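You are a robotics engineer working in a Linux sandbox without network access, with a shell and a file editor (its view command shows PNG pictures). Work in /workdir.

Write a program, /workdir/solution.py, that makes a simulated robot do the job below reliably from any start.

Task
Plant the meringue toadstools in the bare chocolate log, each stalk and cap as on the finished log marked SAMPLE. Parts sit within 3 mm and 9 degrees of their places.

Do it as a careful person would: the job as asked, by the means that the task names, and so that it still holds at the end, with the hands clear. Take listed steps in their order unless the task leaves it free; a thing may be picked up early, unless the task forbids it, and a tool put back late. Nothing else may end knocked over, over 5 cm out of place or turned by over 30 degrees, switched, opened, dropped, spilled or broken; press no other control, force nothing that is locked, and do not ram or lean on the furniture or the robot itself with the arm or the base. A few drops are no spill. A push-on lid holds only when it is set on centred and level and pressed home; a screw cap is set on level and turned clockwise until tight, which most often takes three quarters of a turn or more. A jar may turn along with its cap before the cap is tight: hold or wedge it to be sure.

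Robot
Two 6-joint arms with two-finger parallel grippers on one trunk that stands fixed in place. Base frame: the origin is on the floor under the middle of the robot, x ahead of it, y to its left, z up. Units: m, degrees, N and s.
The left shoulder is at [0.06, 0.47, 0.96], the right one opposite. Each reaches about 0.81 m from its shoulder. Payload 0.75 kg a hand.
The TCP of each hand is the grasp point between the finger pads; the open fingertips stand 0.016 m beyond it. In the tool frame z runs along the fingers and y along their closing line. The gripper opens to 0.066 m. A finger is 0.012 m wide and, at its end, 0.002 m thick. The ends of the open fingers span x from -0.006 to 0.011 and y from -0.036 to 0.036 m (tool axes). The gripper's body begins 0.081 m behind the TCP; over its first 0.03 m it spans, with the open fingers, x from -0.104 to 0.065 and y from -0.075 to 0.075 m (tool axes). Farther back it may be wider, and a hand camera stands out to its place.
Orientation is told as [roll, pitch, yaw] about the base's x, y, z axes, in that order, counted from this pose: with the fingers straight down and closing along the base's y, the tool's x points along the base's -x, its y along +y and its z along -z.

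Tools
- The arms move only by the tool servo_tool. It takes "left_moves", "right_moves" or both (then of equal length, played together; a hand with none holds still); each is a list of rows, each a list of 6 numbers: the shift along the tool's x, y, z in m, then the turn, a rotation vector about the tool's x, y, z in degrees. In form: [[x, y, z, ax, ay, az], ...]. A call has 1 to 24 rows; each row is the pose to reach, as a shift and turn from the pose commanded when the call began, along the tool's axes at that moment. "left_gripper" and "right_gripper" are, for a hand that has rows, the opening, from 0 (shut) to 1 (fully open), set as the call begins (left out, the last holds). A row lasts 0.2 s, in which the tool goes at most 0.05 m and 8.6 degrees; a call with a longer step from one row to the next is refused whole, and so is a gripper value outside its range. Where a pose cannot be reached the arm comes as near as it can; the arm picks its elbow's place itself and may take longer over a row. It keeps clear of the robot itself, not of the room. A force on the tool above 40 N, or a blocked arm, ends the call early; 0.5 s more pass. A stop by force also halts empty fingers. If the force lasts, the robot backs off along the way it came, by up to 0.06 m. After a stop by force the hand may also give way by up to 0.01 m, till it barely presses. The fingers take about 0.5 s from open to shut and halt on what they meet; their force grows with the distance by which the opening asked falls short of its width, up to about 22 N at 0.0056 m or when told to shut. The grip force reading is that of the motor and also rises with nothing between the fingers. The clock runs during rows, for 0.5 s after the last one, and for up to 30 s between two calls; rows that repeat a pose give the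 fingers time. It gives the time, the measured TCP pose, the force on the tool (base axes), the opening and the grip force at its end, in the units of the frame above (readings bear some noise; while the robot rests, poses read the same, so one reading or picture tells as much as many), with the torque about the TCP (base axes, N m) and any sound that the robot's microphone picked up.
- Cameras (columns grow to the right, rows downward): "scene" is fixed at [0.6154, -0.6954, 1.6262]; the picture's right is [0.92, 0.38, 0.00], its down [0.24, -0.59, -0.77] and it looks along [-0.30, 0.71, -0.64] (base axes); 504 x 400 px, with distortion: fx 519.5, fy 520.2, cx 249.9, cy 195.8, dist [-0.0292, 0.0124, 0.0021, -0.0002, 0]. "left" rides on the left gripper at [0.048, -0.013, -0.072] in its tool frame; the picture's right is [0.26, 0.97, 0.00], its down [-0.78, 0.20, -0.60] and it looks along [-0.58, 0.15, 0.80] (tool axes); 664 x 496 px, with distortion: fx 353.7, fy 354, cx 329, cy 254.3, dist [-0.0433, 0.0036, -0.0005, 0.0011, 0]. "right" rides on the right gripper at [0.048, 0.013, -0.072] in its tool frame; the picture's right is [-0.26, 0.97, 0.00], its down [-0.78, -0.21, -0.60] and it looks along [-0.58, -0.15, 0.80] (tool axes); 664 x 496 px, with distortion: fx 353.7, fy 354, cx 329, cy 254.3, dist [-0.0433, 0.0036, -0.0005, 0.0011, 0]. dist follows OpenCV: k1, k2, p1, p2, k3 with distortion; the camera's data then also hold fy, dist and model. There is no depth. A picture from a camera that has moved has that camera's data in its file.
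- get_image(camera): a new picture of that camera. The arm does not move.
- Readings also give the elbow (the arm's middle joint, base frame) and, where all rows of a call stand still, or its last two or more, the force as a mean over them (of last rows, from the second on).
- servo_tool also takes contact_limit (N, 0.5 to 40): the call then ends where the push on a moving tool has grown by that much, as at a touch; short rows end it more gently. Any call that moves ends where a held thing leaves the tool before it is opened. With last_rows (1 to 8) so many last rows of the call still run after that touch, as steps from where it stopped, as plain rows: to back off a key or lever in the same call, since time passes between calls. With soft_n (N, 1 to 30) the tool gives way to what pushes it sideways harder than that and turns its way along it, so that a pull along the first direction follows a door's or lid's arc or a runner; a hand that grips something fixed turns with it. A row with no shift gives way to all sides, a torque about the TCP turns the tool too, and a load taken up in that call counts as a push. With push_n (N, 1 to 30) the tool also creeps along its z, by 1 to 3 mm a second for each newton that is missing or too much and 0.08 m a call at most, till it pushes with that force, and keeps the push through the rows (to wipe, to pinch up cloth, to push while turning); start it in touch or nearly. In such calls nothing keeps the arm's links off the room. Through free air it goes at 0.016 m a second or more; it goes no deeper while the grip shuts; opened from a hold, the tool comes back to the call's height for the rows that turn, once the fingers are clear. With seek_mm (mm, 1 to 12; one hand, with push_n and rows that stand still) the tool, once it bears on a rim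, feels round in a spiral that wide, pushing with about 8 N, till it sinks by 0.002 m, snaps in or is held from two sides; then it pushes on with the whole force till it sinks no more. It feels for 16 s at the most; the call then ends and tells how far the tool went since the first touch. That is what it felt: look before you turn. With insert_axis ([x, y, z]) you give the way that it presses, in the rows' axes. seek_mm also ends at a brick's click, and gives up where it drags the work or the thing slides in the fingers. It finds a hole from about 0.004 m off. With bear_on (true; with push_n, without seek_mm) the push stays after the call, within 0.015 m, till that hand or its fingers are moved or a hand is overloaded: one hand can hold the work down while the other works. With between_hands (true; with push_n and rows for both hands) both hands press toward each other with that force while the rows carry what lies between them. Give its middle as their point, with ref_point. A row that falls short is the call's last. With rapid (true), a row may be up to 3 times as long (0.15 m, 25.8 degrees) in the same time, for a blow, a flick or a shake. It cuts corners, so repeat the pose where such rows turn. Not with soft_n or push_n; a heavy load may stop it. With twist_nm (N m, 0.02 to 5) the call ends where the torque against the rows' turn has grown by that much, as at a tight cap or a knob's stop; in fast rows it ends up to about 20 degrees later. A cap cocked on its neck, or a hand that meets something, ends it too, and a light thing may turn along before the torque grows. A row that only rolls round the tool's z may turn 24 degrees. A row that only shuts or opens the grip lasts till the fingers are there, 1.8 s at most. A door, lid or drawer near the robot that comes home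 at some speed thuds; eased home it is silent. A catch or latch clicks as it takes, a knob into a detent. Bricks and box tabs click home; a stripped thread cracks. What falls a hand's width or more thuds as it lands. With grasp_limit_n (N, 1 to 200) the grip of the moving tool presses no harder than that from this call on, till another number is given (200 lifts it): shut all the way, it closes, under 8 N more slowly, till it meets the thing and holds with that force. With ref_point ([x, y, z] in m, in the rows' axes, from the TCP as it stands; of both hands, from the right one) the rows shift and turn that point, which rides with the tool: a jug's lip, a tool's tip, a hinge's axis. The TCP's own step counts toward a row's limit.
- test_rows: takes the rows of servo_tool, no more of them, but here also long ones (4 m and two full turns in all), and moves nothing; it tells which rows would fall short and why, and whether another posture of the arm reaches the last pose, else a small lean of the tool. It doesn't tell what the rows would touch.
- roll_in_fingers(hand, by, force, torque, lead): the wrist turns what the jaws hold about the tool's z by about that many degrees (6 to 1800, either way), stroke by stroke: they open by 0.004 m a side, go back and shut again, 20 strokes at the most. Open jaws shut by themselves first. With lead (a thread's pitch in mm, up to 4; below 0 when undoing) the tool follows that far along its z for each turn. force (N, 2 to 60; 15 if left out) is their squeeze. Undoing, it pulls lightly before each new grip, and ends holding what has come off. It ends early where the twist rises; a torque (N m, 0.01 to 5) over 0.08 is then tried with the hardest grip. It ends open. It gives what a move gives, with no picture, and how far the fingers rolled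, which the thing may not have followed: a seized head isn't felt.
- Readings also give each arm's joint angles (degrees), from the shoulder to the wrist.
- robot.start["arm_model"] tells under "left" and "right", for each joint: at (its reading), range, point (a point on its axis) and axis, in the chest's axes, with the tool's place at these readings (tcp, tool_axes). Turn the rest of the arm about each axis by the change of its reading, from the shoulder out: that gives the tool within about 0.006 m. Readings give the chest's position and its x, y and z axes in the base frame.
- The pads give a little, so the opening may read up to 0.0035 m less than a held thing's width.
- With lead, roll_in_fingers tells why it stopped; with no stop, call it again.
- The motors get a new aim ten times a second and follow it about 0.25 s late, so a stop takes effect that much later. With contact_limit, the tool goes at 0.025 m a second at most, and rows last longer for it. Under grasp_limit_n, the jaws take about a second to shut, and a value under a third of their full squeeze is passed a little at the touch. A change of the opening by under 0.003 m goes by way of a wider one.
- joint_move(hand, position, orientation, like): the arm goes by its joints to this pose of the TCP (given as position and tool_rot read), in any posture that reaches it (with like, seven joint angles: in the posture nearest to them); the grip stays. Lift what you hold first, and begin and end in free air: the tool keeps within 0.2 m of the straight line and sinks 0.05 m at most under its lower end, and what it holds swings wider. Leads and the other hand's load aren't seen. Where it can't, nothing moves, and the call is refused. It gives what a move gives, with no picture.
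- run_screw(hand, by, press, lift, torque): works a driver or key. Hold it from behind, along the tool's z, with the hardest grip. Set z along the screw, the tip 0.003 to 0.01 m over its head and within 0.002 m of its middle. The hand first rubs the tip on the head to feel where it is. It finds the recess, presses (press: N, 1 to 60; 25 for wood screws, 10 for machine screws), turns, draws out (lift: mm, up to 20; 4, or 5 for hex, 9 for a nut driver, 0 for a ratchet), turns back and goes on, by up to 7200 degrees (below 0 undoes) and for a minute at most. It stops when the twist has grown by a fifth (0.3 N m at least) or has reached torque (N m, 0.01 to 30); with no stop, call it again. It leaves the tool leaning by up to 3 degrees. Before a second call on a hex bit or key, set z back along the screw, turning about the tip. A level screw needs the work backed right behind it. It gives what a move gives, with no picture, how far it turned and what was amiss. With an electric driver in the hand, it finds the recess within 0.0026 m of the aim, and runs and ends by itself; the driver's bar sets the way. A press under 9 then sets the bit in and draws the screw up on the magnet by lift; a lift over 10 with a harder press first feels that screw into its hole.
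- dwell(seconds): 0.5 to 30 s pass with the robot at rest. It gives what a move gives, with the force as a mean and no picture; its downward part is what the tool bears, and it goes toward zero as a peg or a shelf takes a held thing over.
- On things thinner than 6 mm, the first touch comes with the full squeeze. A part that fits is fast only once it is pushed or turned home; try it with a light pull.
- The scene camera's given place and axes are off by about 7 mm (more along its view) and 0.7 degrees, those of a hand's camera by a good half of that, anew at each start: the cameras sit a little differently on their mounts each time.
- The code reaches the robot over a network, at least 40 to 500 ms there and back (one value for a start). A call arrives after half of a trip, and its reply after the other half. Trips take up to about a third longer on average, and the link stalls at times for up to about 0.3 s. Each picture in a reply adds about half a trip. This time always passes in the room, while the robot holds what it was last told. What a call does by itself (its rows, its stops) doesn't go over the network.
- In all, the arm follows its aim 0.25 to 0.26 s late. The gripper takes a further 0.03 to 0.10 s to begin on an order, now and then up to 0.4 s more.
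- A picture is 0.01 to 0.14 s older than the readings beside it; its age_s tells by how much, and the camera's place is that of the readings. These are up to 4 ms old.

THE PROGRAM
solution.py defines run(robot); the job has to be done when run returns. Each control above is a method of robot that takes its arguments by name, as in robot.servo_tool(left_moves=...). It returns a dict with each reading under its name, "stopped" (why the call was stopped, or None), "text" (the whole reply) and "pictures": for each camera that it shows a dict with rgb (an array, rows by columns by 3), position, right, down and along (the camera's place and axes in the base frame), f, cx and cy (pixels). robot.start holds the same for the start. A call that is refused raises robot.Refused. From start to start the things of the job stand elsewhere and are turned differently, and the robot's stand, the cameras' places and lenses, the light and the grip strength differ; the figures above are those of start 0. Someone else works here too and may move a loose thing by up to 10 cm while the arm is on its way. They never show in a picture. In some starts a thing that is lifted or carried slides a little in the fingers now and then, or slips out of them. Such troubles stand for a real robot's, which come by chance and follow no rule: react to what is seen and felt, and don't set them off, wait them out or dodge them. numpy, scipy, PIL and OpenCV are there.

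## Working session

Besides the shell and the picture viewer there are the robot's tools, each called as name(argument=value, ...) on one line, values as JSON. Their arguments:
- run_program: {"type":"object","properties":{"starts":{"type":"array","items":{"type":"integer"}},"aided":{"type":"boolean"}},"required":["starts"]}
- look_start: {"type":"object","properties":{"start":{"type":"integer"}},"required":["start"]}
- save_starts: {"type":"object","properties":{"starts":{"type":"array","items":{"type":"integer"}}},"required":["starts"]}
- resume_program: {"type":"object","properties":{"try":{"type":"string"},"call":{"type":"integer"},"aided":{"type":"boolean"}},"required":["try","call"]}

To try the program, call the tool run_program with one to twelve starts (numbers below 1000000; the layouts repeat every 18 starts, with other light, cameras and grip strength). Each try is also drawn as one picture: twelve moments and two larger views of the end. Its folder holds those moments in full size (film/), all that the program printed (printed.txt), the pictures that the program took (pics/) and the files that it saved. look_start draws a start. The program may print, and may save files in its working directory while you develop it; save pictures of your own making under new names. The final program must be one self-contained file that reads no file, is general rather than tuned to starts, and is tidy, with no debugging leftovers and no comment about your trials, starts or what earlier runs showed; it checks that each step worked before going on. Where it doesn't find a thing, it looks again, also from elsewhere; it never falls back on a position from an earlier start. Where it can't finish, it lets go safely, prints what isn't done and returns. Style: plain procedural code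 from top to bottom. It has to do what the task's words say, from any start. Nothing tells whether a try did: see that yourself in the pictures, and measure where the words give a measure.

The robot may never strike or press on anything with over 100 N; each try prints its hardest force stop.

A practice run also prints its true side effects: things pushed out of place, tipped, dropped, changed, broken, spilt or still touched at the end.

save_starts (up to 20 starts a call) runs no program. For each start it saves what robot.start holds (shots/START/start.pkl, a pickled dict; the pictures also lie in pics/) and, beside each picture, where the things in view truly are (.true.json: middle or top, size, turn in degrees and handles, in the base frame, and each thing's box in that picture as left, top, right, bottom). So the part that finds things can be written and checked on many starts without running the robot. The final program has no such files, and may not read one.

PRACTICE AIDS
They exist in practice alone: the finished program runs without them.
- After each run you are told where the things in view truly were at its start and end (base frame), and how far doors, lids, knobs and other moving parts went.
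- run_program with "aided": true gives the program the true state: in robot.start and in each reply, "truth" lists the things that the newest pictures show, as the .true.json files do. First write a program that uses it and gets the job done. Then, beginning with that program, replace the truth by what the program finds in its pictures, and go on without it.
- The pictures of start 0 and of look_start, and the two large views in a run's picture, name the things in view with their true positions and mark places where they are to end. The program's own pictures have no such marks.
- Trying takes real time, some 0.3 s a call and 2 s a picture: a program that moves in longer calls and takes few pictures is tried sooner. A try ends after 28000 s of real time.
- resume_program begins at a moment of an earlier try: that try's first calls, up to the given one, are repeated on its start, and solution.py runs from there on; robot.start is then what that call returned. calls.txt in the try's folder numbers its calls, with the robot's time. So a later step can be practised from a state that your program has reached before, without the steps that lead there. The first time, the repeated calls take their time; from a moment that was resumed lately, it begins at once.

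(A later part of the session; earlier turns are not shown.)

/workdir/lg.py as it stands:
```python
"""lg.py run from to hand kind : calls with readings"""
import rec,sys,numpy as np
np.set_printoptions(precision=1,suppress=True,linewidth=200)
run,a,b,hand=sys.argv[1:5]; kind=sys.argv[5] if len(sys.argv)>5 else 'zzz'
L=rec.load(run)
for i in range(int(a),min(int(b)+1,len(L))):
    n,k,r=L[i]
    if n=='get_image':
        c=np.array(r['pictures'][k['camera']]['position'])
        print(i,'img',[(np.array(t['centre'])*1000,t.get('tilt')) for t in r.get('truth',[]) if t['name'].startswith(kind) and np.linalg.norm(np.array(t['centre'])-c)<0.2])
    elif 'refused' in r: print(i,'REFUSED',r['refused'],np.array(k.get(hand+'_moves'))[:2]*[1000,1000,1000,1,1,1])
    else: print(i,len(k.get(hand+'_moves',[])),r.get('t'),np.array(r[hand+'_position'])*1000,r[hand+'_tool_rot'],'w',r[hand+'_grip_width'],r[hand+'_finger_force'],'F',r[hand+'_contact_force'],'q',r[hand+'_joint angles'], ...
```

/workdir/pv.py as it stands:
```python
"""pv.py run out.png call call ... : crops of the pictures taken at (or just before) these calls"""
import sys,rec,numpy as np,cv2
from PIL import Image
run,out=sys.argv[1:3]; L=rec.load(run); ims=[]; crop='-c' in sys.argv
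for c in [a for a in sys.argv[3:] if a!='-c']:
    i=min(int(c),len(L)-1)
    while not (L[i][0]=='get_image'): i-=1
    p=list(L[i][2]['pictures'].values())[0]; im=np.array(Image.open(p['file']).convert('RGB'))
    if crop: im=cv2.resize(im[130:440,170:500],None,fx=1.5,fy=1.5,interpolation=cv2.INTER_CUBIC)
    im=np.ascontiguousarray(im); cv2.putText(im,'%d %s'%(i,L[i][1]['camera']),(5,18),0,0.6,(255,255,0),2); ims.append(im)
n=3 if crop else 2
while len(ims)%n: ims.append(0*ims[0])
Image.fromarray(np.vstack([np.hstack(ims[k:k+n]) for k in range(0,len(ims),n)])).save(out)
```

```bash
cd /workdir; cat parts/50_logs.py parts/55_parts.py parts/40_calib.py
```

```text
# ---------------------------------------------------------------- logs and board

PLATE, BOARD, LOG = (0.28, 0.11, 0.003), (0.36, 0.125, 0.008), (0.25, 0.076, 0.035)
HOLES = np.array([(0.096 - 0.048 * k, 0.008 * (-1) ** k, LOG[2]) for k in range(5)])
HOLE_RADIUS, HOLE_DEPTH, SOCKET_DEPTH = 0.01025, 0.013, 0.008
CELL = 0.004
TABLE = np.stack(np.meshgrid(np.arange(0.16, 0.78, CELL), np.arange(-0.62, 0.74, CELL), [0.0], indexing="ij"), -1)[:, :, 0]


def block(size, where):
    corners = np.mgrid[-1:2:2, -1:2:2, 0:3:2].reshape(3, -1).T * size / 2
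    return apply(where, corners)


def upright(place, yaw=0.0):
    return pose(turn([0, 0, yaw]), place)


def table_level(points):
    """A first idea of the table's height: most of the well-seen points lie on or just above it."""
    heights = points[(points[:, 0] > 0.25) & (points[:, 0] < 0.7), 2]
    return np.percentile(heights, 15) - 0.005


def find_slabs(views, stuff, size, level, count):
    """Rough poses of the flat rectangles of that stuff that lie on the table."""
    inner = mean_seen(from_above(views, stuff, TABLE + level * UP))
    outer = mean_seen(from_above(views, "wood", TABLE + level * UP))
    offsets = np.stack(np.meshgrid(*[np.arange(-55, 56) * CELL] * 2, indexing="ij"), -1)
    yaws, scores = np.radians(np.arange(0, 180, 3)), []
    for yaw in yaws:
        beyond = (np.abs(offsets @ turn([0, 0, yaw])[:2, :2]) - np.array(size[:2]) / 2).max(2)
        inside, ring = 1.0 * (beyond < 0), 1.0 * (beyond >= 0) * (beyond < 0.016)
        scores.append(cv2.filter2D(inner - outer, -1, inside / inside.sum(), borderType=cv2.BORDER_CONSTANT)
                      + cv2.filter2D(outer - inner, -1, ring / ring.sum(), borderType=cv2.BORDER_CONSTANT))
    best, score, found = np.argmax(scores, 0), np.max(scores, 0), []
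    while len(found) < count and score.max() > 0.8:
        cell = np.unravel_index(score.argmax(), score.shape)
        found.append(upright(TABLE[cell] + level * UP, yaws[best[cell]]))
        score[(np.abs(apply(inverse(found[-1]), TABLE)[..., :2]) < 0.8 * np.array(size[:2])).all(2)] = 0
    return found


def fit_slab(views, stuff, size, guess, load=None):
    def edges(view, where, reach):
        cover = [block(load, where)] if load else []
        return edges_across(view, *outline(view, [block(size, where)], 120, cover), reach, stuff)

    near = [view for view in views if length(view["camera"][:3, 3] - guess[:3, 3]) < 0.5]
    return fit_edges(near, edges, guess, np.r_[[0.005] * 3, 0.002, 0.002, 0.05], (16, 10, 6, 4, 3))[0]


def facing(views, log):
    """The log's pose or its half turn, whichever has the holes where the pictures show them."""
    disc = np.array([(r * np.cos(a), r * np.sin(a), 0) for r in (0.003, 0.007) for a in np.arange(8) * np.pi / 4])
    options = [log, log @ upright([0, 0, 0], np.pi)]
    light = [np.nanmean([sample(tones(view)[..., 2].copy(), project(view, apply(option, HOLES[:, None] + disc)), np.nan)
                         for view in views if (view["camera"][2, 3] - log[2, 3]) > 0.5 * length(view["camera"][:3, 3] - log[:3, 3])])
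             for option in options]
    return options[np.argmin(light)]


def rim_edges(view, log, holes, reach):
    angles = np.linspace(0, 2 * np.pi, 28, endpoint=False)
    spokes = np.c_[np.cos(angles), np.sin(angles), 0 * angles]
    points = apply(log, (HOLES[holes][:, None] + HOLE_RADIUS * spokes).reshape(-1, 3))
    along = np.tile(np.cross(spokes, UP), (len(holes), 1)) @ log[:3, :3].T
    return edges_across(view, points, unit(np.cross(along, points - view["camera"][:3, 3])), reach)


def fit_log(views, guess, holes, spread):
    """The log's pose from its plate's outline and the rims of these empty holes."""
    def edges(view, where, reach):
        found = [edges_across(view, *outline(view, [block(PLATE, where)], 150, [block(LOG, where)]), reach, "dark")]
        if holes:
            found.append(rim_edges(view, where, holes, min(reach, 5)))
        return [np.concatenate(column) for column in zip(*found)]

    return fit_edges(views, edges, guess, spread, (14, 8, 5, 3))[0]


# ---------------------------------------------------------------- parts

SUNK = HOLE_DEPTH - 0.0005      # so much of a planted stalk is hidden
LYING = 92                      # the lean of a stalk on its side


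def solids(kind, where, sunk=0.0):
    """The part's convex pieces, without so much of its foot as is sunk in a hole."""
    return [apply(where, np.maximum(piece, [-1, -1, sunk])) for piece in SHAPES[kind]]


def middle(kind, where):
    return apply(where, UP * STALKS.get(kind, CAP_HEIGHT) / 2)


def seeing(views, place, count=5):
    """The nearest views that show the place clear of the fingers."""
    clear = [view for view in views if length(view["camera"][:3, 3] - place) < 0.5
             and np.isfinite(sample(tones(view), project(view, place[None]), np.nan)).all()]
    return sorted(clear, key=lambda view: length(view["camera"][:3, 3] - place))[:count]


def shift_grid(reach, step, heights=(0.0,)):
    steps = np.arange(-round(reach / step), round(reach / step) + 1) * step
    return np.stack(np.meshgrid(steps, steps, heights), -1).reshape(-1, 3)


def best_match(views, kind, guess, shifts=np.zeros((1, 3)), sunk=0.0, band=0.0025):
    """The shift of the guess whose outline best parts the part's colour from its surroundings: contrast and pose."""
    contrasts = [np.zeros((len(shifts), 0))]
    for view in views:
        points, normals = outline(view, solids(kind, guess, sunk), 30)
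        if len(points):
            deep, inner, outer = (sample(likeness(view, kind), project(view, points + shifts[:, None] + d * normals), np.nan)
                                  for d in (-0.005, -0.002, band))
            contrasts.append((deep + inner) / 2 - outer)
    score = mean_seen(np.hstack(contrasts), 1, damping=8)
    return score.max(), shifted(guess, shifts[score.argmax()])


def fit_part(views, kind, guess, spread, sunk=0.0):
    def edges(view, where, reach):
        return edges_across(view, *outline(view, solids(kind, where, sunk), 80), reach, kind)

    nearest = min(length(view["camera"][:3, 3] - guess[:3, 3]) for view in views)
    return fit_edges(views, edges, guess, spread, (int(np.clip(1.5 / nearest, 6, 14)), 6, 4, 3))


def refit(views, kind, guess, reach, spread, sunk=0.0):
    """A part's pose within reach of the guess, and a score: a part that is truly there gets about 1.3 to 2."""
    contrast, where = best_match(views, kind, guess, shift_grid(reach, 0.002), sunk)
    if contrast < 0.15:
        return guess, 0.0
    where, share = fit_part(views, kind, where, spread, sunk)
    return where, share + best_match(views, kind, where, sunk=sunk)[0]


def best_fits(views, kind, guesses, shifts, count, sunk=0.0):
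    """Poses and scores that the most promising of these guesses lead to."""
    rough = sorted((best_match(views, kind, guess, shifts, sunk, band=0.0035) for guess in guesses), key=lambda match: -match[0])
    finer = [best_match(views, kind, guess, shift_grid(0.006, 0.002, (-0.002, 0, 0.002)), sunk)[1] for _, guess in rough[:count]]
    return [refit(views, kind, guess, 0, np.r_[0.004, 0.004, 0.003, [0.15] * 3], sunk) for guess in finer]


def attitudes(tilts, step):
    """Every way of leaning by these tilts, all round in that step (degrees)."""
    return [turn([0, 0, yaw]) @ turn([0, np.radians(tilt), 0])
            for tilt in tilts for yaw in np.radians(np.arange(0, 360, step if tilt % 180 else 360))]


def resting(kind, spot, attitude=np.eye(3)):
    """The part's pose in that attitude, its middle over the spot and its lowest point as high as the spot."""
    where = pose(attitude)
    return shifted(where, spot - middle(kind, where) * [1, 1, 0] - np.vstack(solids(kind, where))[:, 2].min() * UP)


def part_at(job, views, kind, spot, ways):
    """The best fit of that kind of part resting near the spot in one of these ways."""
    heights = np.unique(np.round(surface(job, spot + shift_grid(0.016, 0.016)) - spot[2], 3))
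    fits = best_fits(views, kind, [resting(kind, spot, way) for way in ways], shift_grid(0.012, 0.004, heights), 4)
    parts = [loose_part(job, kind, *fit) for fit in fits]
    return max((part for part in parts if -0.008 < part["float"] < 0.005), key=lambda part: part["score"], default=dict(parts[0], score=0))


def loose_part(job, kind, where, score):
    """A part's record. 'float' is how far it seems to hover over what it rests on, 'sunk' how deep it is in a hole."""
    if lean(where) < 7:
        where = shifted(upright(middle(kind, where)), -middle(kind, np.eye(4)))
    x, y, z = apply(inverse(job["log"]), where[:3, 3])
    if length(HOLES[:, :2] - [x, y]).min() < 0.012 and z < 0.08:
        return {"kind": kind, "pose": where, "score": score, "float": 0, "sunk": np.clip(LOG[2] - z - 0.0005, 0, SUNK)}
    return {"kind": kind, "pose": where, "score": score, "float": room(job, np.vstack(solids(kind, where)))[0].min(), "sunk": 0}


def find_parts(job, views, kinds, area, thorough=False):
    """Parts of these kinds in that area of the table that aren't known yet; if thorough, also those that lie askew."""
    if kinds[0] in STALKS:
        ways = attitudes((0, LYING), 15) + attitudes((45, 65, 115, 135) * thorough, 30)
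    else:
        ways = attitudes((0,) + (20, 40, 65, 150, 180) * thorough, 45)
    ground = TABLE + surface(job, TABLE)[..., None] * UP
    layer = mean_seen(from_above(views, kinds[0], ground + 0.012 * UP), damping=0.4)
    blobs = ndimage.gaussian_filter(layer, 1) - ndimage.gaussian_filter(layer, 7)
    peaks = np.argwhere((blobs == ndimage.maximum_filter(blobs, 5)) & (blobs > 0.17) & area)
    known, found = standing(job), []
    for cell in sorted(map(tuple, peaks), key=lambda cell: -blobs[cell])[:24]:
        centre = ground[cell] + 0.012 * UP
        near = seeing(views, centre, 4)
        if len(near) >= min(len(views), 2) and all(distance_to(part, centre) > 0.004 for part in known + found):
            best = max((part_at(job, near, kind, ground[cell], ways) for kind in kinds), key=lambda part: part["score"])
            if best["score"] > (1.4 if thorough else 1.25) and is_new(known + found, best):
                found.append(best)
    return found


def is_new(known, part):
    return all(distance_to(other, middle(part["kind"], part["pose"])) > 0.003 for other in known)


def distance_to(part, points):
    """About how far the points lie outside the part."""
    kind, local = part["kind"], apply(inverse(part["pose"]), points)
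    height, side, along = STALKS.get(kind, CAP_HEIGHT), length(local[..., :2]), local[..., 2]
    if kind in STALKS:
        side = side - np.interp(along, [0.012, height - 0.012, height], [STALK_RADIUS, 0.0075, 0.005])
    else:
        side = side - CAPS[kind] * np.interp(along, [0.008, 0.013, height], [1, 0.9, 0.45])
    return box_distance(np.stack([side, np.abs(along - height / 2) - height / 2], -1))


def box_distance(beyond):
    return length(np.maximum(beyond, 0)) + np.minimum(np.moveaxis(beyond, -1, 0).copy().max(0), 0)


def seat(log, hole, stalk=None):
    """Where a stalk stands in that hole or, given that stalk's kind, where the cap sits on it."""
    rise = STALKS[stalk] - SOCKET_DEPTH if stalk else 0
    return pose(place=apply(log, HOLES[hole] + (rise - HOLE_DEPTH) * UP))


def toadstool(log, slot):
    """The slot's stalk and cap as they are meant to be on that log."""
    return [{"kind": slot["stalk"], "pose": seat(log, slot["hole"])},
            {"kind": slot["cap"], "pose": seat(log, slot["hole"], slot["stalk"])}]


def in_place(kind, where, meant):
    """Whether a part is at its place, as nearly as the pictures can tell."""
    miss = middle(kind, where) - middle(kind, meant)
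    return bool(length(miss[:2]) < 0.004 and abs(miss[2]) < 0.003 and lean(where) < 9)


def at_seat(views, kind, meant):
    """Pose and score of such a part at its place, where it may sit properly or be caught askew."""
    proper = refit(views, kind, meant, 0.004, np.r_[0.0015, 0.0015, 0.0006, [0.015] * 3], SUNK * (kind in STALKS))
    mouth, inside = (HOLE_DEPTH, 0.002) if kind in STALKS else (SOCKET_DEPTH, 0.006)
    guesses = [pose(way, meant[:3, 3] + mouth * UP - inside * way[:, 2]) for way in attitudes((0, 20, 40), 45)]
    caught = max(best_fits(views, kind, guesses, shift_grid(0.004, 0.004), 3), key=lambda fit: fit[1])
    return caught if caught[1] > proper[1] + 0.1 and not in_place(kind, caught[0], meant) else proper


def read_toadstools(views, log):
    """For each hole of the log the stalk and cap that the pictures show best: contrast, stalk, cap."""
    return [max((best_match(seeing(views, middle(cap, where), 6), cap, where, shift_grid(0.002, 0.002))[0], stalk, cap)
                for stalk in STALKS for cap in CAPS for where in [seat(log, hole, stalk)])
            for hole in range(len(HOLES))]


# ---------------------------------------------------------------- self-calibration

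ERROR_SPREAD = np.r_[np.radians([0.7, 0.7, 0.7, 2.5, 2.5, 2.5]), [0.001] * 3, np.radians([0.3] * 3), np.radians([1.5] * 2)]
VIEW_SPREAD = np.r_[[0.0004] * 3, np.radians([0.05] * 3)]


def features(view):
    if "features" not in view:
        green = view["rgb"][..., 1] / np.percentile(view["rgb"][..., 1], 98)
        grey = np.clip(235 * green ** 0.6, 0, 255).astype(np.uint8)
        free = 1 - finger_mask(view, margin=8)
        spots, words = cv2.SIFT_create(2000, contrastThreshold=0.012).detectAndCompute(grey, free)
        pixels = np.array([s.pt for s in spots]) - 0.25
        view["features"] = rays(view, pixels), np.sqrt(words / words.sum(1, keepdims=True))
    return view["features"]


def matches(a, b):
    (rays_a, words_a), (rays_b, words_b) = features(a), features(b)
    likeness = words_a @ words_b.T
    rows, best, back = np.arange(len(words_a)), likeness.argmax(1), likeness.argmax(0)
    first = 1 - likeness[rows, best]
    likeness[rows, best] = 0
    keep = (first < 0.64 * (1 - likeness.max(1))) & (back[best] == rows)
    i, j = rows[keep], best[keep]
    if len(i) >= 20:
        fits = cv2.findEssentialMat(rays_a[i, :2], rays_b[j, :2], np.eye(3), cv2.RANSAC, 0.999, 0.003, 300)[1]
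        if fits is not None and fits.sum() >= 15:
            return i[fits[:, 0] > 0], j[fits[:, 0] > 0]
    return i[:0], j[:0]


def tracks(views):
    """Sightings of common points: which view, which point, and the ray."""
    firsts = np.cumsum([0] + [len(features(v)[0]) for v in views])
    links = [np.zeros((0, 2), int)]
    for a, view in enumerate(views):
        for b in range(a):
            if view["camera"][:3, 2] @ views[b]["camera"][:3, 2] > 0.3:
                i, j = matches(view, views[b])
                links.append(np.c_[i + firsts[a], j + firsts[b]])
    links = np.vstack(links)
    graph = sparse.coo_matrix((np.ones(len(links)), links.T), shape=(firsts[-1],) * 2)
    label = connected_components(graph, directed=False)[1]
    seer = np.repeat(np.arange(len(views)), np.diff(firsts))
    seers = np.bincount(np.unique(np.c_[label, seer], axis=0)[:, 0])
    keep = ((seers >= 2) & (seers >= 0.75 * np.bincount(label)))[label]
    return seer[keep], np.unique(label[keep], return_inverse=True)[1], np.vstack([features(v)[0] for v in views])[keep]


def block_rows(blocks, columns, width):
    """Sparse matrix whose k-th pair of rows holds blocks[k] in block column columns[k]."""
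    shape = (2 * len(blocks), width * blocks.shape[2])
    return sparse.bsr_matrix((blocks, columns, np.arange(len(blocks) + 1)), shape=shape).tocsr()


def calibrate(arms, views):
    """Bundle adjustment of both arms' errors on the views; returns the points that were seen well."""
    seer, point, ray = tracks(views)
    count, points_count = len(views), point.max() + 1
    cameras = np.array([v["camera"] for v in views])
    ways = unit(np.einsum("nij,nj->ni", cameras[seer, :3, :3], ray))
    ranges = np.where(ways[:, 2] < -0.15, 0.28 / np.maximum(-ways[:, 2], 0.15), 1.5)
    points = np.zeros((points_count, 3))
    np.add.at(points, point, cameras[seer, :3, 3] + ranges[:, None] * ways)
    points /= np.bincount(point)[:, None]

    coupling = np.c_[np.zeros((6 * count, 28)), np.eye(6 * count)]
    for k, view in enumerate(views):
        arm, first = view["arm"], 14 * HANDS.index(view["arm"]["hand"])
        here = true_camera(arm, view["q"])
        for e, change in enumerate(np.eye(14) * 1e-4):
            coupling[6 * k:6 * k + 6, first + e] = gap(here, true_camera(arm, view["q"], arm["errors"] + change)) / 1e-4
    stiffness = 1 / np.r_[ERROR_SPREAD, ERROR_SPREAD, np.tile(VIEW_SPREAD, count)] ** 2
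    state = expected = np.r_[arms["left"]["errors"], arms["right"]["errors"], np.zeros(6 * count)]

    for stage, scale in enumerate([30] * 4 + [12] * 4 + [5] * 4 + [2] * 4 + [0.8] * 8):
        for k, hand in enumerate(HANDS):
            arms[hand]["errors"] = state[14 * k:14 * k + 14].copy()
        for view, offset in zip(views, state[28:].reshape(-1, 6)):
            view["camera"] = nudged(true_camera(view["arm"], view["q"]), offset)
        cameras = np.array([v["camera"] for v in views])[seer]
        reach = points[point] - cameras[:, :3, 3]
        local = np.einsum("nji,nj->ni", cameras[:, :3, :3], reach)
        depth = np.maximum(local[:, 2:], 0.03)
        focal = views[0]["focal"][0]
        miss = focal * (local[:, :2] / depth - ray[:, :2])
        weight = (local[:, 2] > 0.03) / np.hypot(1, length(miss) / scale) / max(0.5, scale / 3)
        slope = np.concatenate([np.broadcast_to(np.eye(2), (len(ray), 2, 2)), -(local[:, :2] / depth)[..., None]], 2)
        by_point = (focal * weight / depth[:, 0])[:, None, None] * slope @ cameras[:, :3, :3].transpose(0, 2, 1)
        by_camera = block_rows(np.concatenate([-by_point, by_point @ cross_matrix(reach)], 2), seer, count)
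        normal = np.zeros((points_count, 3, 3))
        np.add.at(normal, point, by_point.transpose(0, 2, 1) @ by_point)
        spread = np.linalg.inv(normal + np.eye(3) * (10 + 1e-6 * np.trace(normal, axis1=1, axis2=2))[:, None, None])
        solve_points = sparse.bsr_matrix((spread, np.arange(points_count), np.arange(points_count + 1))).tocsr()
        by_point = block_rows(by_point, point, points_count)
        residual, mixed = (miss * weight[:, None]).ravel(), by_camera.T @ by_point
        reduced = (by_camera.T @ by_camera - mixed @ solve_points @ mixed.T).toarray()
        pull = by_camera.T @ residual - mixed @ (solve_points @ (by_point.T @ residual))
        step = -np.linalg.solve(coupling.T @ reduced @ coupling + np.diag(stiffness),
                                coupling.T @ pull + stiffness * (state - expected))
        state = state + step
        points -= (solve_points @ (by_point.T @ residual + mixed.T @ (coupling @ step))).reshape(-1, 3)

    good = length(miss) < 1.2
    print("calibration: %.0f%% of %d sightings fit, views off the model by %.1f mm"
          % (100 * good.mean(), len(good), 1000 * length(state[28:].reshape(-1, 6)[:, :3]).mean()))
    sure = (np.bincount(point, good) >= 3) & (np.trace(spread, axis1=1, axis2=2) < 0.004 ** 2)
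    return points[sure]
```

View /workdir/v/a1.png

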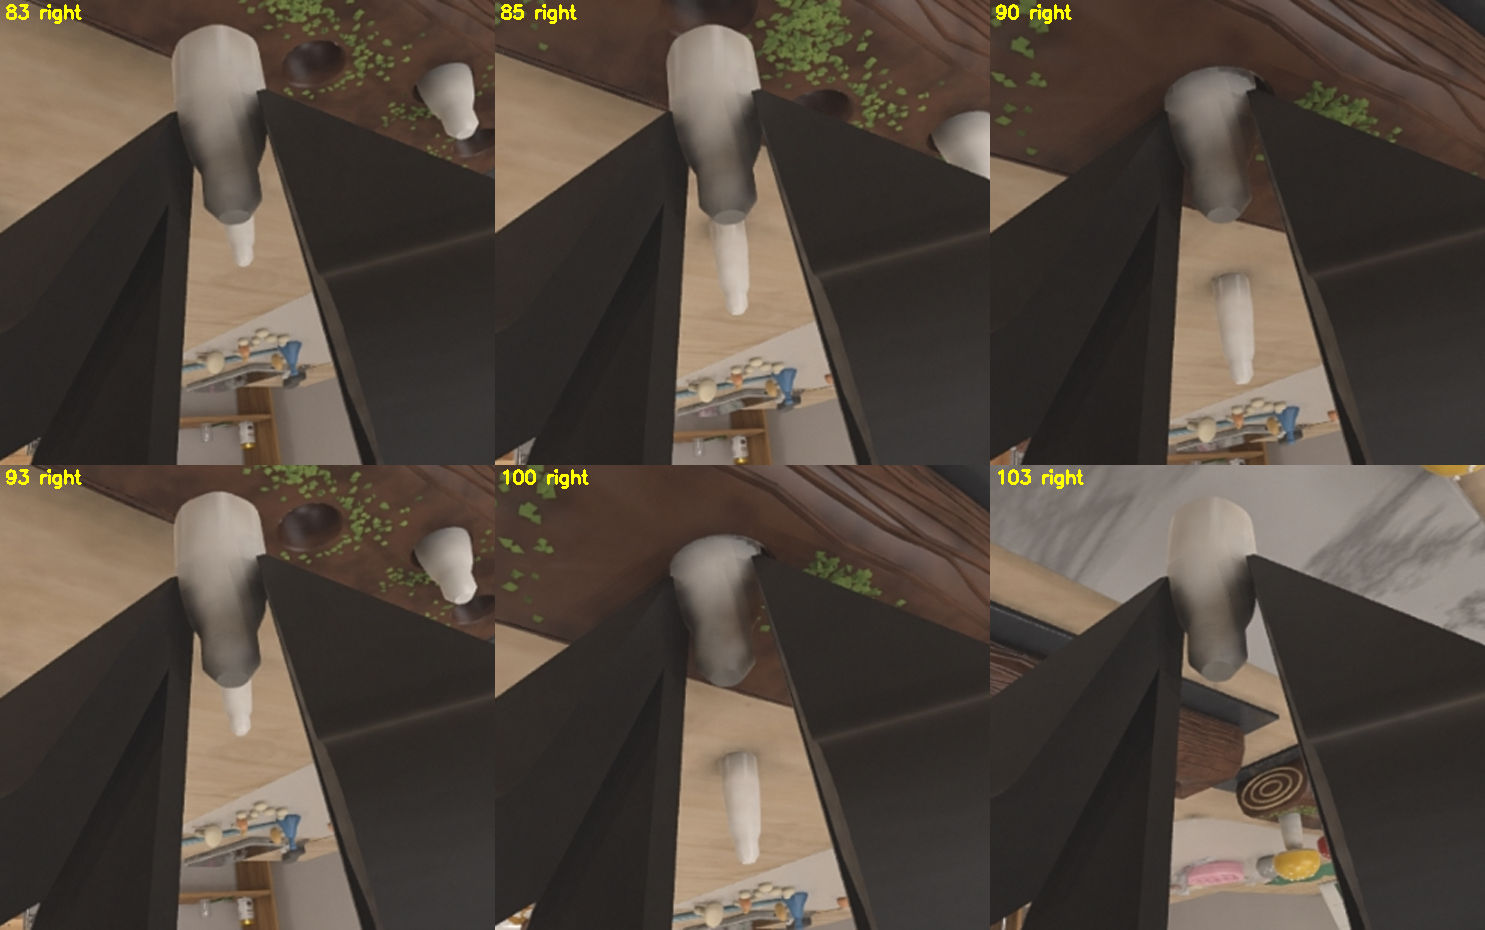

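```bash
cd /workdir; python lg.py runs/018_start7 80 104 right short | cut -c1-260
```

```text
80 5 214.0 [ 392.3 -269.6  931.6] [-3.3, -24.9, 35.6] w 0.0154 11.3 F [-0.8, 1.1, 0.8] q [31.9, -3.0, 0.0, 123.0, -3.0, 35.0, -0.9] 
81 9 216.6 [ 393.3 -271.2  954.5] [-3.7, -24.7, 35.3] w 0.0154 11.5 F [1.1, -0.2, -2.5] q [32.0, -5.0, 0.0, 120.4, -3.5, 39.8, -0.4] 
82 23 222.2 [ 475.2  -45.1 1006. ] [-3.6, -24.3, 53.6] w 0.0145 11.5 F [-8.0, -7.9, -4.3] q [45.8, 32.4, 0.0, 56.5, -0.4, 66.6, -7.0] 
83 img [(array([481.,  58., 940.]), 0), (array([478., -46., 993.]), 1)]
84 11 225.8 [479.3 -38.  980.7] [-3.4, -23.2, 53.9] w 0.0145 11.5 F [0.6, -0.1, 0.4] q [45.9, 35.5, 0.0, 55.6, -0.2, 65.5, -7.3] 
85 img [(array([481.,  58., 940.]), 0), (array([483., -38., 968.]), 2)]
86 6 228.3 [480.3 -37.3 971.4] [-3.5, -23.6, 53.9] w 0.0145 11.3 F [5.0, 4.7, 3.4] q [45.9, 35.6, 0.0, 57.2, -0.3, 63.4, -7.3] 
87 5 230.1 [478.6 -38.9 966.8] [-3.3, -22.9, 53.9] w 0.0145 11.9 F [-4.4, -4.7, -2.3] q [45.9, 35.6, 0.0, 57.9, -0.2, 63.4, -7.3] 
88 5 231.8 [479.4 -38.2 969. ] [-3.4, -23.3, 53.9] w 0.0145 11.5 F [4.6, 4.0, 0.3] q [45.9, 35.5, 0.0, 57.8, -0.3, 63.1, -7.3] 
89 12 235.0 [480.  -37.9 953.7] [-3.2, -21.9, 53.8] w 0.0144 11.0 F [0.9, 0.4, 0.5] q [45.9, 37.1, 0.0, 57.6, -0.3, 63.2, -7.3] 
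90 img [(array([481.,  58., 940.]), 0), (array([483., -39., 940.]), 1)]
91 9 238.3 [479.9 -37.9 977.1] [-3.2, -22.0, 53.5] w 0.0144 11.3 F [1.4, 1.0, -1.0] q [45.9, 36.8, 0.0, 53.8, -0.4, 67.3, -6.9] 
92 9 240.9 [ 476.7  -42.4 1006.5] [-3.4, -23.3, 53.6] w 0.0144 11.8 F [4.3, 5.9, 1.0] q [45.9, 34.1, 0.0, 53.2, -0.3, 69.2, -7.0] 
93 img [(array([481.,  58., 940.]), 0), (array([479., -43., 993.]), 2)]
94 10 244.2 [479.7 -39.6 976.2] [-3.8, -20.8, 53.8] w 0.0144 11.0 F [0.1, 0.3, -0.7] q [46.1, 37.3, 0.0, 52.7, -1.1, 68.9, -6.8] 
95 img [(array([481.,  58., 940.]), 0), (array([482., -40., 962.]), 1)]
96 5 246.5 [479.8 -37.1 972.9] [-3.7, -21.7, 53.8] w 0.0144 11.5 F [7.8, 8.3, 3.2] q [46.2, 37.1, 0.0, 53.9, -1.0, 67.1, -6.7] 
97 5 248.3 [478.9 -38.  968.7] [-3.6, -21.0, 53.7] w 0.0144 12.0 F [-0.2, -0.2, 0.1] q [46.2, 37.3, 0.0, 54.1, -1.0, 67.3, -6.7] 
98 5 250.0 [480.  -38.1 971.8] [-4.0, -21.5, 53.9] w 0.0144 10.8 F [3.9, 4.2, 0.2] q [46.2, 37.1, 0.0, 54.1, -1.2, 67.0, -6.7] 
99 12 253.2 [479.6 -38.1 954.2] [-3.5, -19.7, 53.7] w 0.0144 11.1 F [1.6, 1.1, 0.4] q [46.2, 38.8, 0.0, 54.0, -1.1, 67.3, -6.7] 
100 img [(array([481.,  58., 940.]), 0), (array([482., -39., 940.]), 1)]
101 9 256.6 [479.4 -38.4 976.8] [-3.5, -19.4, 53.5] w 0.0142 11.0 F [-2.3, -2.3, -0.6] q [46.2, 38.9, 0.0, 49.4, -1.1, 72.1, -6.6] 
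102 18 261.2 [302.7 -49.9 998.3] [-3.4, -21.7, 64.1] w 0.0142 10.8 F [5.0, 8.4, 1.8] q [60.9, 11.3, 0.0, 90.1, -2.7, 56.9, -1.5] 
103 img [(array([305., -50., 984.]), 7)]
104 11 265.0 [ 305.5  -44.4 1001.2] [-4.0, -14.6, 63.8] w 0.0142 11.2 F [-1.3, -2.8, -1.2] q [61.4, 16.5, 0.0, 80.5, -3.6, 68.3, -1.1] 
```

```bash
cd /workdir; python pv.py runs/018_start7 v/a1.png 123 132 134 142 144 146 148 155 -c; python lg.py runs/018_start7 120 155 right short | cut -c1-260
```

```text
120 img [(array([306., -45., 926.]), 0)]
121 13 298.9 [301.7 -47.7 952.4] [-4.0, -33.5, 85.9] w 0.0324 0.1 F [0.5, 1.1, 1.6] q [55.0, 10.0, 0.0, 104.9, 22.2, 35.8, -44.4] 
122 img [(array([306., -45., 926.]), 0)]
123 6 301.4 [303.  -46.  937.9] [-3.9, -33.9, 85.6] w 0.0324 0.1 F [2.2, 2.1, 1.8] q [54.9, 11.5, 0.0, 106.1, 24.3, 33.1, -46.5] 
124 5 303.1 [301.5 -48.1 933.2] [-3.6, -33.2, 85.6] w 0.0324 0.1 F [-0.9, -0.4, -0.9] q [54.9, 11.7, 0.0, 106.5, 24.3, 33.2, -46.7] 
125 5 305.0 [303.4 -46.1 935.9] [-4.0, -33.8, 85.6] w 0.0324 0.0 F [1.2, 2.5, -1.4] q [54.9, 11.7, 0.0, 106.2, 24.3, 32.7, -46.6] 
126 5 306.8 [301.7 -47.7 934.7] [-3.5, -33.3, 85.4] w 0.0324 0.1 F [1.0, 1.2, -1.0] q [54.9, 11.7, 0.0, 106.2, 24.2, 33.4, -46.4] 
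127 5 308.7 [302.1 -47.6 935. ] [-3.6, -33.4, 85.5] w 0.0324 0.0 F [2.4, 2.6, 0.3] q [54.9, 11.6, 0.0, 106.3, 24.2, 33.3, -46.4] 
128 5 311.1 [302.7 -47.6 935.7] [-3.5, -33.5, 85.2] w 0.0154 10.4 F [0.2, 0.3, 0.5] q [54.8, 11.6, 0.0, 106.2, 24.3, 33.3, -46.4] 
129 9 313.7 [303.5 -48.3 958. ] [-4.1, -33.5, 85.5] w 0.0154 11.3 F [1.4, 0.3, -0.7] q [54.9, 9.6, 0.0, 104.2, 21.5, 36.6, -43.4] 
130 16 317.7 [ 466.4  -53.2 1006.5] [-3.9, -34.1, 54.8] w 0.0154 11.3 F [-1.8, -2.6, -0.4] q [45.2, 23.1, 0.0, 74.7, 2.0, 47.9, -9.3] 
131 img [(array([471., -54., 995.]), 0)]
132 12 321.5 [476.6 -38.4 979.1] [-4.4, -34.3, 55.5] w 0.0154 11.1 F [-1.6, -2.5, 0.1] q [45.6, 27.6, 0.0, 73.0, 1.8, 45.0, -9.5] 
133 img [(array([481.,  58., 940.]), 0), (array([481., -40., 967.]), 0)]
134 6 324.0 [475.6 -38.4 970. ] [-3.7, -34.3, 55.2] w 0.0154 10.6 F [2.0, 2.8, 1.9] q [45.5, 27.8, 0.0, 74.2, 2.6, 43.5, -9.9] 
135 5 325.8 [475.6 -38.2 968.3] [-3.6, -34.3, 55.2] w 0.0154 11.0 F [1.5, 2.3, 1.8] q [45.5, 28.0, 0.0, 74.4, 2.7, 43.3, -10.1] 
136 5 327.6 [475.6 -38.9 967.3] [-3.7, -34.3, 55.1] w 0.0154 10.8 F [1.6, 1.2, -1.1] q [45.5, 27.9, 0.0, 74.6, 2.5, 43.1, -9.8] 
137 12 330.8 [476.4 -38.  963.6] [-3.8, -34.2, 54.9] w 0.0158 11.1 F [-2.5, -2.7, 3.3] q [45.5, 28.4, 0.0, 74.5, 2.2, 42.9, -9.4] 
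138 6 332.7 [477.1 -36.8 959.1] [-3.6, -33.9, 54.9] w 0.0158 10.8 F [0.9, 0.8, 3.3] q [45.6, 29.0, 0.0, 74.3, 2.3, 42.8, -9.5] 
139 9 335.4 [477.9 -36.6 982. ] [-3.9, -34.0, 55.0] w 0.0158 10.6 F [0.8, 1.5, -1.9] q [45.6, 28.1, 0.0, 71.3, 1.9, 46.4, -9.1] 
140 10 338.1 [ 465.8  -53.3 1004.5] [-4.2, -34.1, 55.2] w 0.0158 11.0 F [-0.3, 1.6, -0.6] q [45.3, 23.0, 0.0, 75.3, 1.9, 47.4, -9.5] 
141 img [(array([472., -52., 995.]), 23)]
142 12 342.3 [475.1 -40.8 976.6] [-0.9, -31.6, 53.3] w 0.0158 10.9 F [0.0, -0.1, -0.2] q [44.8, 28.9, 0.0, 70.2, 4.7, 49.7, -10.3] 
143 img [(array([481.,  58., 940.]), 0), (array([481., -39., 968.]), 26)]
144 16 347.4 [321.9  69.6 994.7] [-1.8, -37.1, 63.8] w 0.0158 11.2 F [2.9, 4.7, 1.0] q [65.0, 25.7, 0.0, 74.0, -3.6, 43.4, 3.5] 
145 img [(array([328.,  72., 987.]), 21)]
146 15 353.6 [329.6  94.  946.7] [0.7, -37.6, 62.7] w 0.0158 11.0 F [-0.6, 1.7, 1.0] q [64.6, 32.9, 0.0, 71.6, -0.8, 38.0, 2.1] 
147 img [(array([337.,  98., 940.]), 20)]
148 6 356.8 [330.2  93.  937. ] [-0.1, -37.8, 63.2] w 0.0158 11.0 F [-0.1, -0.1, 0.3] q [64.7, 33.2, 0.0, 73.0, -1.7, 36.1, 2.5] 
149 5 358.5 [331.1  95.2 938.4] [-0.1, -38.6, 63.3] w 0.0158 10.9 F [2.5, 3.2, 0.7] q [64.7, 33.2, 0.0, 73.0, -1.7, 35.3, 2.5] 
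150 5 360.3 [330.7  94.1 937.8] [-0.2, -38.3, 63.3] w 0.0158 11.1 F [3.9, 7.8, -0.2] q [64.7, 33.2, 0.0, 73.1, -1.8, 35.5, 2.5] 
151 7 362.6 [330.8  93.7 934.8] [-0.3, -38.2, 63.5] w 0.0158 10.9 F [0.6, 2.6, 1.1] q [64.7, 33.3, 0.0, 73.3, -1.9, 35.3, 2.5] 
152 5 364.5 [330.7  93.5 934.3] [-0.5, -38.1, 63.6] w 0.0254 0.1 F [3.1, 4.8, 1.5] q [64.7, 33.3, 0.0, 73.4, -2.0, 35.2, 2.5] 
153 16 368.6 [324.3  74.3 983.5] [-0.8, -38.1, 63.5] w 0.0254 0.1 F [2.5, 5.0, 1.0] q [64.6, 26.7, 0.0, 75.0, -2.4, 40.3, 2.6] 
154 img [(array([335.,  91., 926.]), 0)]
155 24 374.7 [ 367.4 -456.5 1152.9] [-4.2, -7.6, 14.8] w 0.0254 0.1 F [6.0, 1.1, 5.7] q [4.3, -12.9, 0.0, 86.5, -2.8, 98.2, -10.9] 
```

View /workdir/v/a1.png

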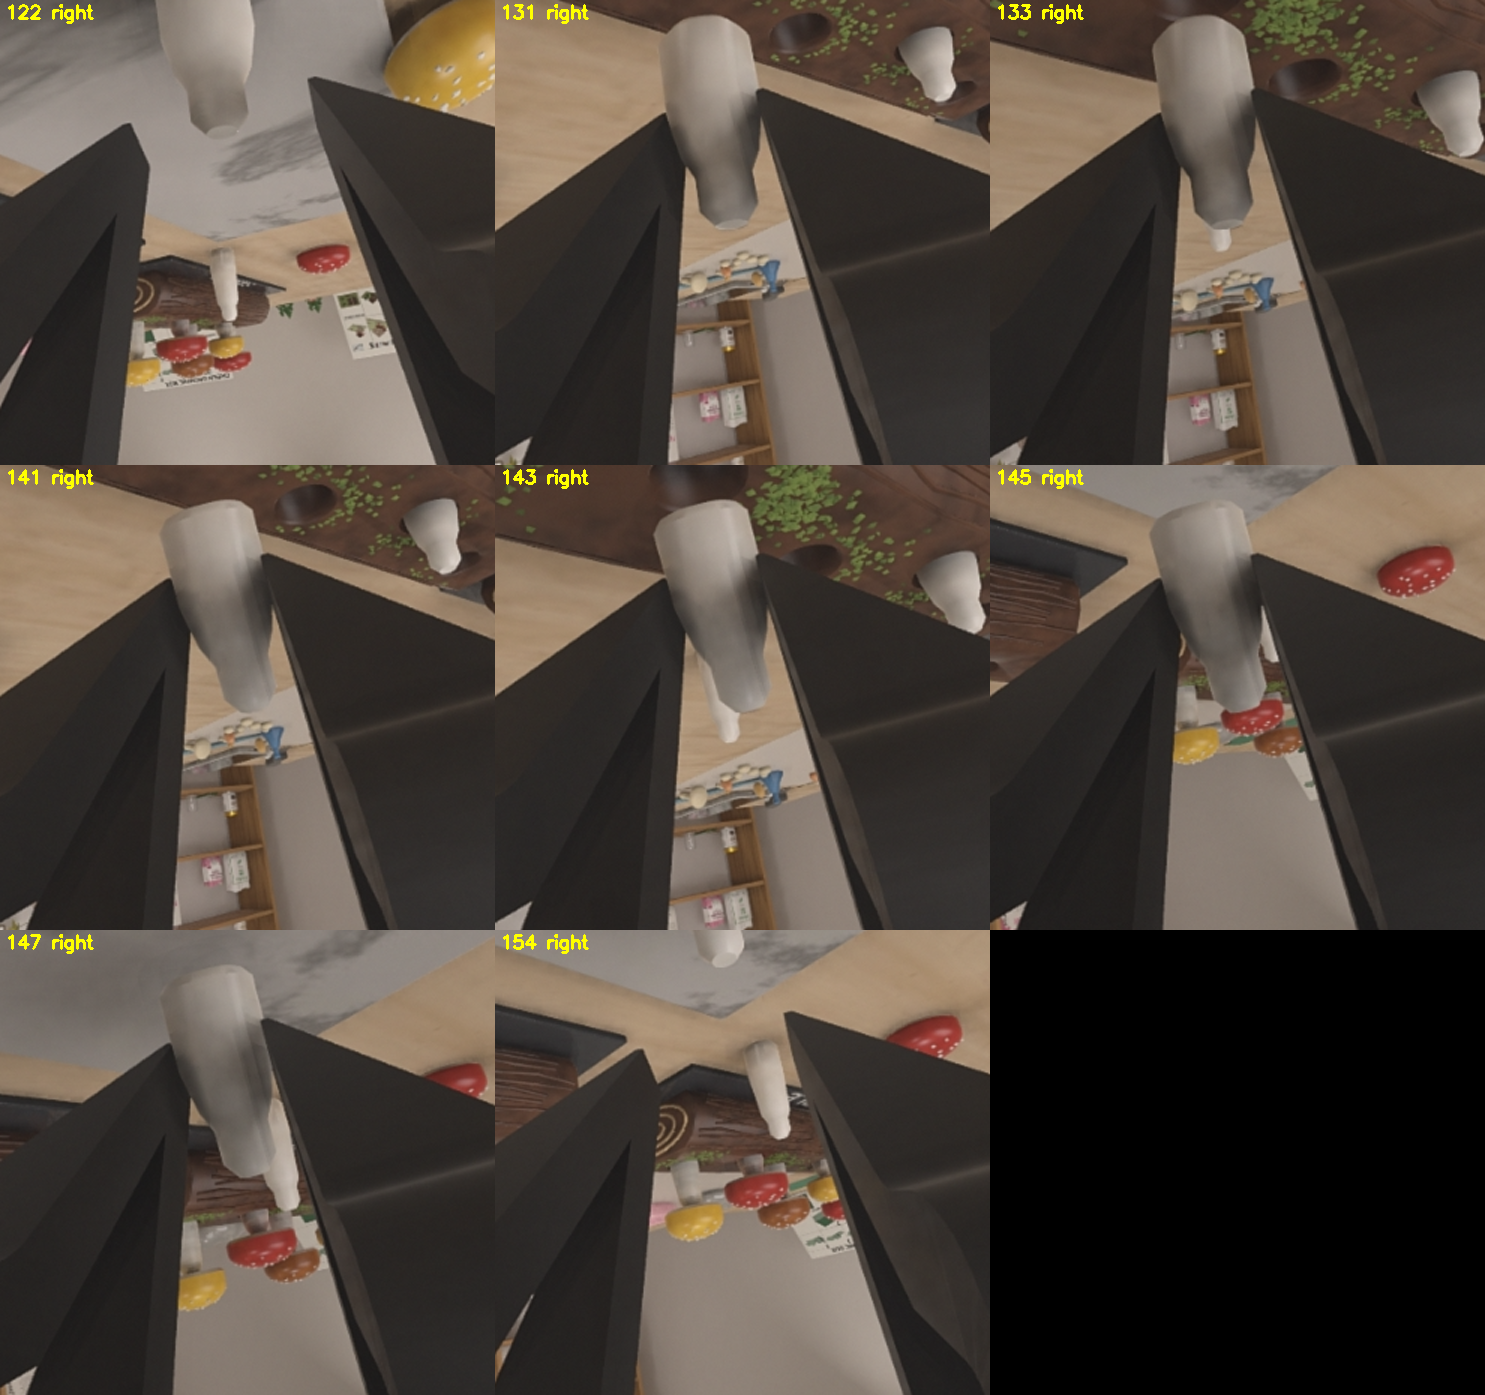

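```bash
cd /workdir; cat an24.py; python an24.py 018_start7 018_start10 018_start3 018_start4 018_start6 018_start8 2>&1 | cut -c1-200 | tail -150
```

```text
"""errors of the last look before insertion, in heading coordinates"""
from hist import *
import sys,os
def truelog(L,call):
    for i in range(call,-1,-1):
        for t in L[i][2].get('truth',[]):
            if t['name'].startswith('bare'): return t
def rows(run):
    L=log(run); EV=pickle.load(open(f'/workdir/runs/{run}/events.pkl','rb')); out=[]
    for a,b in zip(EV,EV[1:]):
        if a['tag']=='in_hand' and b['tag']=='goal' and b['n']==2 and b['res'] is not None and b['goal']['slot'] and a['res'] is not None:
            job=jobat(run,a['call']); v=viewat(run,a['call'],job); k=b['kind']; slot=b['goal']['slot']
            tool=v['camera']@v['arm']['tool_in_camera']; e=middle(k,tool@a['res'])
            near=lambda kind,p:min((t for t in v['truth'] if t['name'].startswith(kind+' toad')),key=lambda t:length(t['centre']-p))
            t=near(k,e); de=e-t['centre']; dg0=middle(k,tool@a['load']['gripped'])-t['centre']
            if k in STALKS:
                tl=truelog(L,a['call']); P=upright(np.array(tl['centre'])*[1,1,0]+[0,0,.9],np.radians(tl['yaw']))
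                hole=min((apply(P@upright([0,0,0],y),HOLES[slot['hole']]) for y in (0,np.pi)),key=lambda h:length(h-b['res'][:3,3]))
                dg=b['res'][:3,3]+(HOLE_DEPTH-.0015)*UP-hole; ds=b['goal']['pose'][:3,3]+(HOLE_DEPTH-.0015)*UP-hole
            else:
                s=near(slot['stalk'],b['res'][:3,3]); top=np.array(s['centre'])+(STALKS[slot['stalk']]/2-SOCKET_DEPTH+.0015)*UP
                dg=b['res'][:3,3]-top; ds=b['goal']['pose'][:3,3]-top
            h=unit(v['camera'][:3,2]*[1,1,0]); h=unit((e-v['camera'][:3,3])*[1,1,0]); B=np.array([h,np.cross(UP,h),UP])
            out.append((run,a['call'],k,v['arm']['hand'][0],np.degrees(np.arccos(-tool[2,2])),B@(de-dg)*1000,B@(dg-ds)*1000,lean(tool@a['res']),t.get('tilt')))
    return out
if __name__=='__main__':
    A=sum((rows(r) for r in sys.argv[1:]),[])
    for grp in (STALKS,CAPS):
        S=[x for x in A if x[2] in grp]
        if grp is STALKS:
            for x in S: print('%-12s %3d %-6s %s tilt %2.0f  part-goal err %s  goal-survey %s lean %.1f/%s'%x)
        E=np.array([x[5] for x in S]); print('mean',E.mean(0),'sd',E.std(0),'max',np.abs(E).max(0),'goal-survey',np.mean([x[6] for x in S],0),np.std([x[6] for x in S],0))
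/workdir/an24.py:32: RuntimeWarning: Mean of empty slice.
  E=np.array([x[5] for x in S]); print('mean',E.mean(0),'sd',E.std(0),'max',np.abs(E).max(0),'goal-survey',np.mean([x[6] for x in S],0),np.std([x[6] for x in S],0))
numpy/_core/_methods.py:144: RuntimeWarning: invalid value encountered in scalar divide
  ret = ret.dtype.type(ret / rcount)
numpy/_core/_methods.py:222: RuntimeWarning: Degrees of freedom <= 0 for slice
  ret = _var(a, axis=axis, dtype=dtype, out=out, ddof=ddof,
numpy/_core/_methods.py:180: RuntimeWarning: invalid value encountered in divide
  arrmean = um.true_divide(arrmean, div, out=arrmean,
numpy/_core/_methods.py:214: RuntimeWarning: invalid value encountered in scalar divide
  ret = ret.dtype.type(ret / rcount)
018_start7    59 short  l tilt 26  part-goal err [ 1.2  0.2 -2.5]  goal-survey [ 0.1 -0.7  0.1] lean 0.4/2
018_start7    85 short  r tilt 24  part-goal err [-1.8 -0.2 -0. ]  goal-survey [0.7 0.3 0. ] lean 0.5/2
018_start7    95 short  r tilt 21  part-goal err [-1.5 -0.6  0.6]  goal-survey [0.8 0.4 0.2] lean 0.5/1
018_start7   133 short  r tilt 35  part-goal err [ 0.6  0.1 -0.4]  goal-survey [ 0.2  0.1 -0.1] lean 0.4/0
018_start7   216 short  l tilt 41  part-goal err [ 0.7  0.1 -1.3]  goal-survey [ 0.1 -0.4  1. ] lean 0.8/2
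018_start7   236 tall   l tilt 21  part-goal err [ 0.3  0.5 -1.8]  goal-survey [-0.5 -0.6  0.7] lean 0.3/1
018_start7   258 tall   r tilt 26  part-goal err [-1.2  0.2 -0.4]  goal-survey [0.1 0.7 1.5] lean 1.7/1
018_start7   288 tall   l tilt 41  part-goal err [-0.2  0.2 -0.8]  goal-survey [-0.2 -0.7  0.8] lean 0.7/1
018_start10   58 short  r tilt 21  part-goal err [ 0.1 -0.5 -0.9]  goal-survey [-0.5  0.4  0.3] lean 0.2/1
018_start10   81 short  r tilt 36  part-goal err [ 0.1  1.  -1.1]  goal-survey [-1.   0.   0.4] lean 0.3/1
018_start10  104 tall   r tilt 21  part-goal err [-0.1 -0.3 -1.7]  goal-survey [-0.8  0.2  1.2] lean 0.3/1
018_start10  125 tall   r tilt 30  part-goal err [-0.5  0.1 -0.4]  goal-survey [-0.8  0.1  0.3] lean 0.1/0
018_start10  148 tall   l tilt 54  part-goal err [-1.6  0.6 -0.1]  goal-survey [ 0.3 -0.1  0.6] lean 0.2/3
018_start10  367 tall   r tilt 31  part-goal err [ 0.6  0.5 -1.1]  goal-survey [-0.3  0.3  0.1] lean 0.5/1
018_start3    59 short  l tilt 31  part-goal err [ 0.   0.7 -0.5]  goal-survey [ 1.  -0.3  0.4] lean 0.7/1
018_start3    79 short  l tilt 40  part-goal err [-1.4  0.3 -0.7]  goal-survey [ 1.1  0.2 -0. ] lean 0.1/0
018_start3   105 tall   l tilt 25  part-goal err [ 0.1  1.  -0.5]  goal-survey [ 1.  -0.5  0.3] lean 0.2/0
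018_start3   129 tall   l tilt 31  part-goal err [-0.1 -0.2 -1. ]  goal-survey [0.7 0.3 0.2] lean 0.3/1
018_start3   159 tall   r tilt 42  part-goal err [-1.6  0.9 -0.6]  goal-survey [0.7 0.  0.2] lean 0.8/2
018_start4    87 short  l tilt 54  part-goal err [-0.4  0.3 -0.7]  goal-survey [ 0.3 -0.5 -0.2] lean 0.2/1
018_start4   160 short  r tilt 31  part-goal err [-0.  -0.7 -0.7]  goal-survey [-0.4  0.1  1. ] lean 0.4/1
018_start4   184 tall   r tilt 36  part-goal err [ 0.  -0.1 -0.6]  goal-survey [ 0.1 -0.1  0.9] lean 0.6/1
018_start4   209 tall   l tilt 42  part-goal err [ 0.1 -0.6 -0.4]  goal-survey [ 0.8 -0.  -0.3] lean 0.5/2
018_start4   240 tall   r tilt 54  part-goal err [-0.2 -0.5 -0.9]  goal-survey [0.4 0.1 0.8] lean 3.1/1
018_start6    59 short  l tilt 15  part-goal err [ 0.5 -0.9 -1. ]  goal-survey [ 0.5 -0.1  0.6] lean 0.4/0
018_start6    79 short  l tilt 36  part-goal err [ 0.2 -0.6 -1. ]  goal-survey [0.6 0.1 0.4] lean 0.2/2
018_start6   101 tall   l tilt 16  part-goal err [-0.5 -0.8  0.1]  goal-survey [ 0.3 -0.3  0.1] lean 0.6/1
018_start6   121 tall   l tilt 16  part-goal err [ 0.4 -0.4 -1.1]  goal-survey [ 0.4 -0.2  0.9] lean 0.2/1
018_start6   142 tall   r tilt 36  part-goal err [-1.   0.1 -1.8]  goal-survey [-0.1 -0.1  0.3] lean 1.0/1
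018_start8    59 short  l tilt 36  part-goal err [ 1.5  0.7 -1.9]  goal-survey [-0.8  0.3  0.5] lean 0.2/2
018_start8   119 short  l tilt 40  part-goal err [ 1.9  0.4 -1. ]  goal-survey [-1.2  0.4  0.5] lean 0.5/0
018_start8   146 tall   l tilt 26  part-goal err [ 0.2  0.5 -1.1]  goal-survey [-0.5  0.5 -0.1] lean 0.8/1
018_start8   170 tall   l tilt 51  part-goal err [ 2.3  0.6 -1.6]  goal-survey [-0.7  0.1  0.6] lean 2.4/2
018_start8   231 tall   l tilt 50  part-goal err [ 0.9  0.6 -0.3]  goal-survey [-0.3  0.2  0.3] lean 0.4/1
mean [-0.   0.1 -0.9] sd [1.  0.5 0.6] max [2.3 1.  2.5] goal-survey [0.1 0.  0.4] [0.6 0.3 0.4]
Traceback (most recent call last):
  File "/workdir/an24.py", line 32, in <module>
    E=np.array([x[5] for x in S]); print('mean',E.mean(0),'sd',E.std(0),'max',np.abs(E).max(0),'goal-survey',np.mean([x[6] for x in S],0),np.std([x[6] for x in S],0))
                                                                              ~~~~~~~~~~~~~^^^
ValueError: zero-size array to reduction operation maximum which has no identity
```

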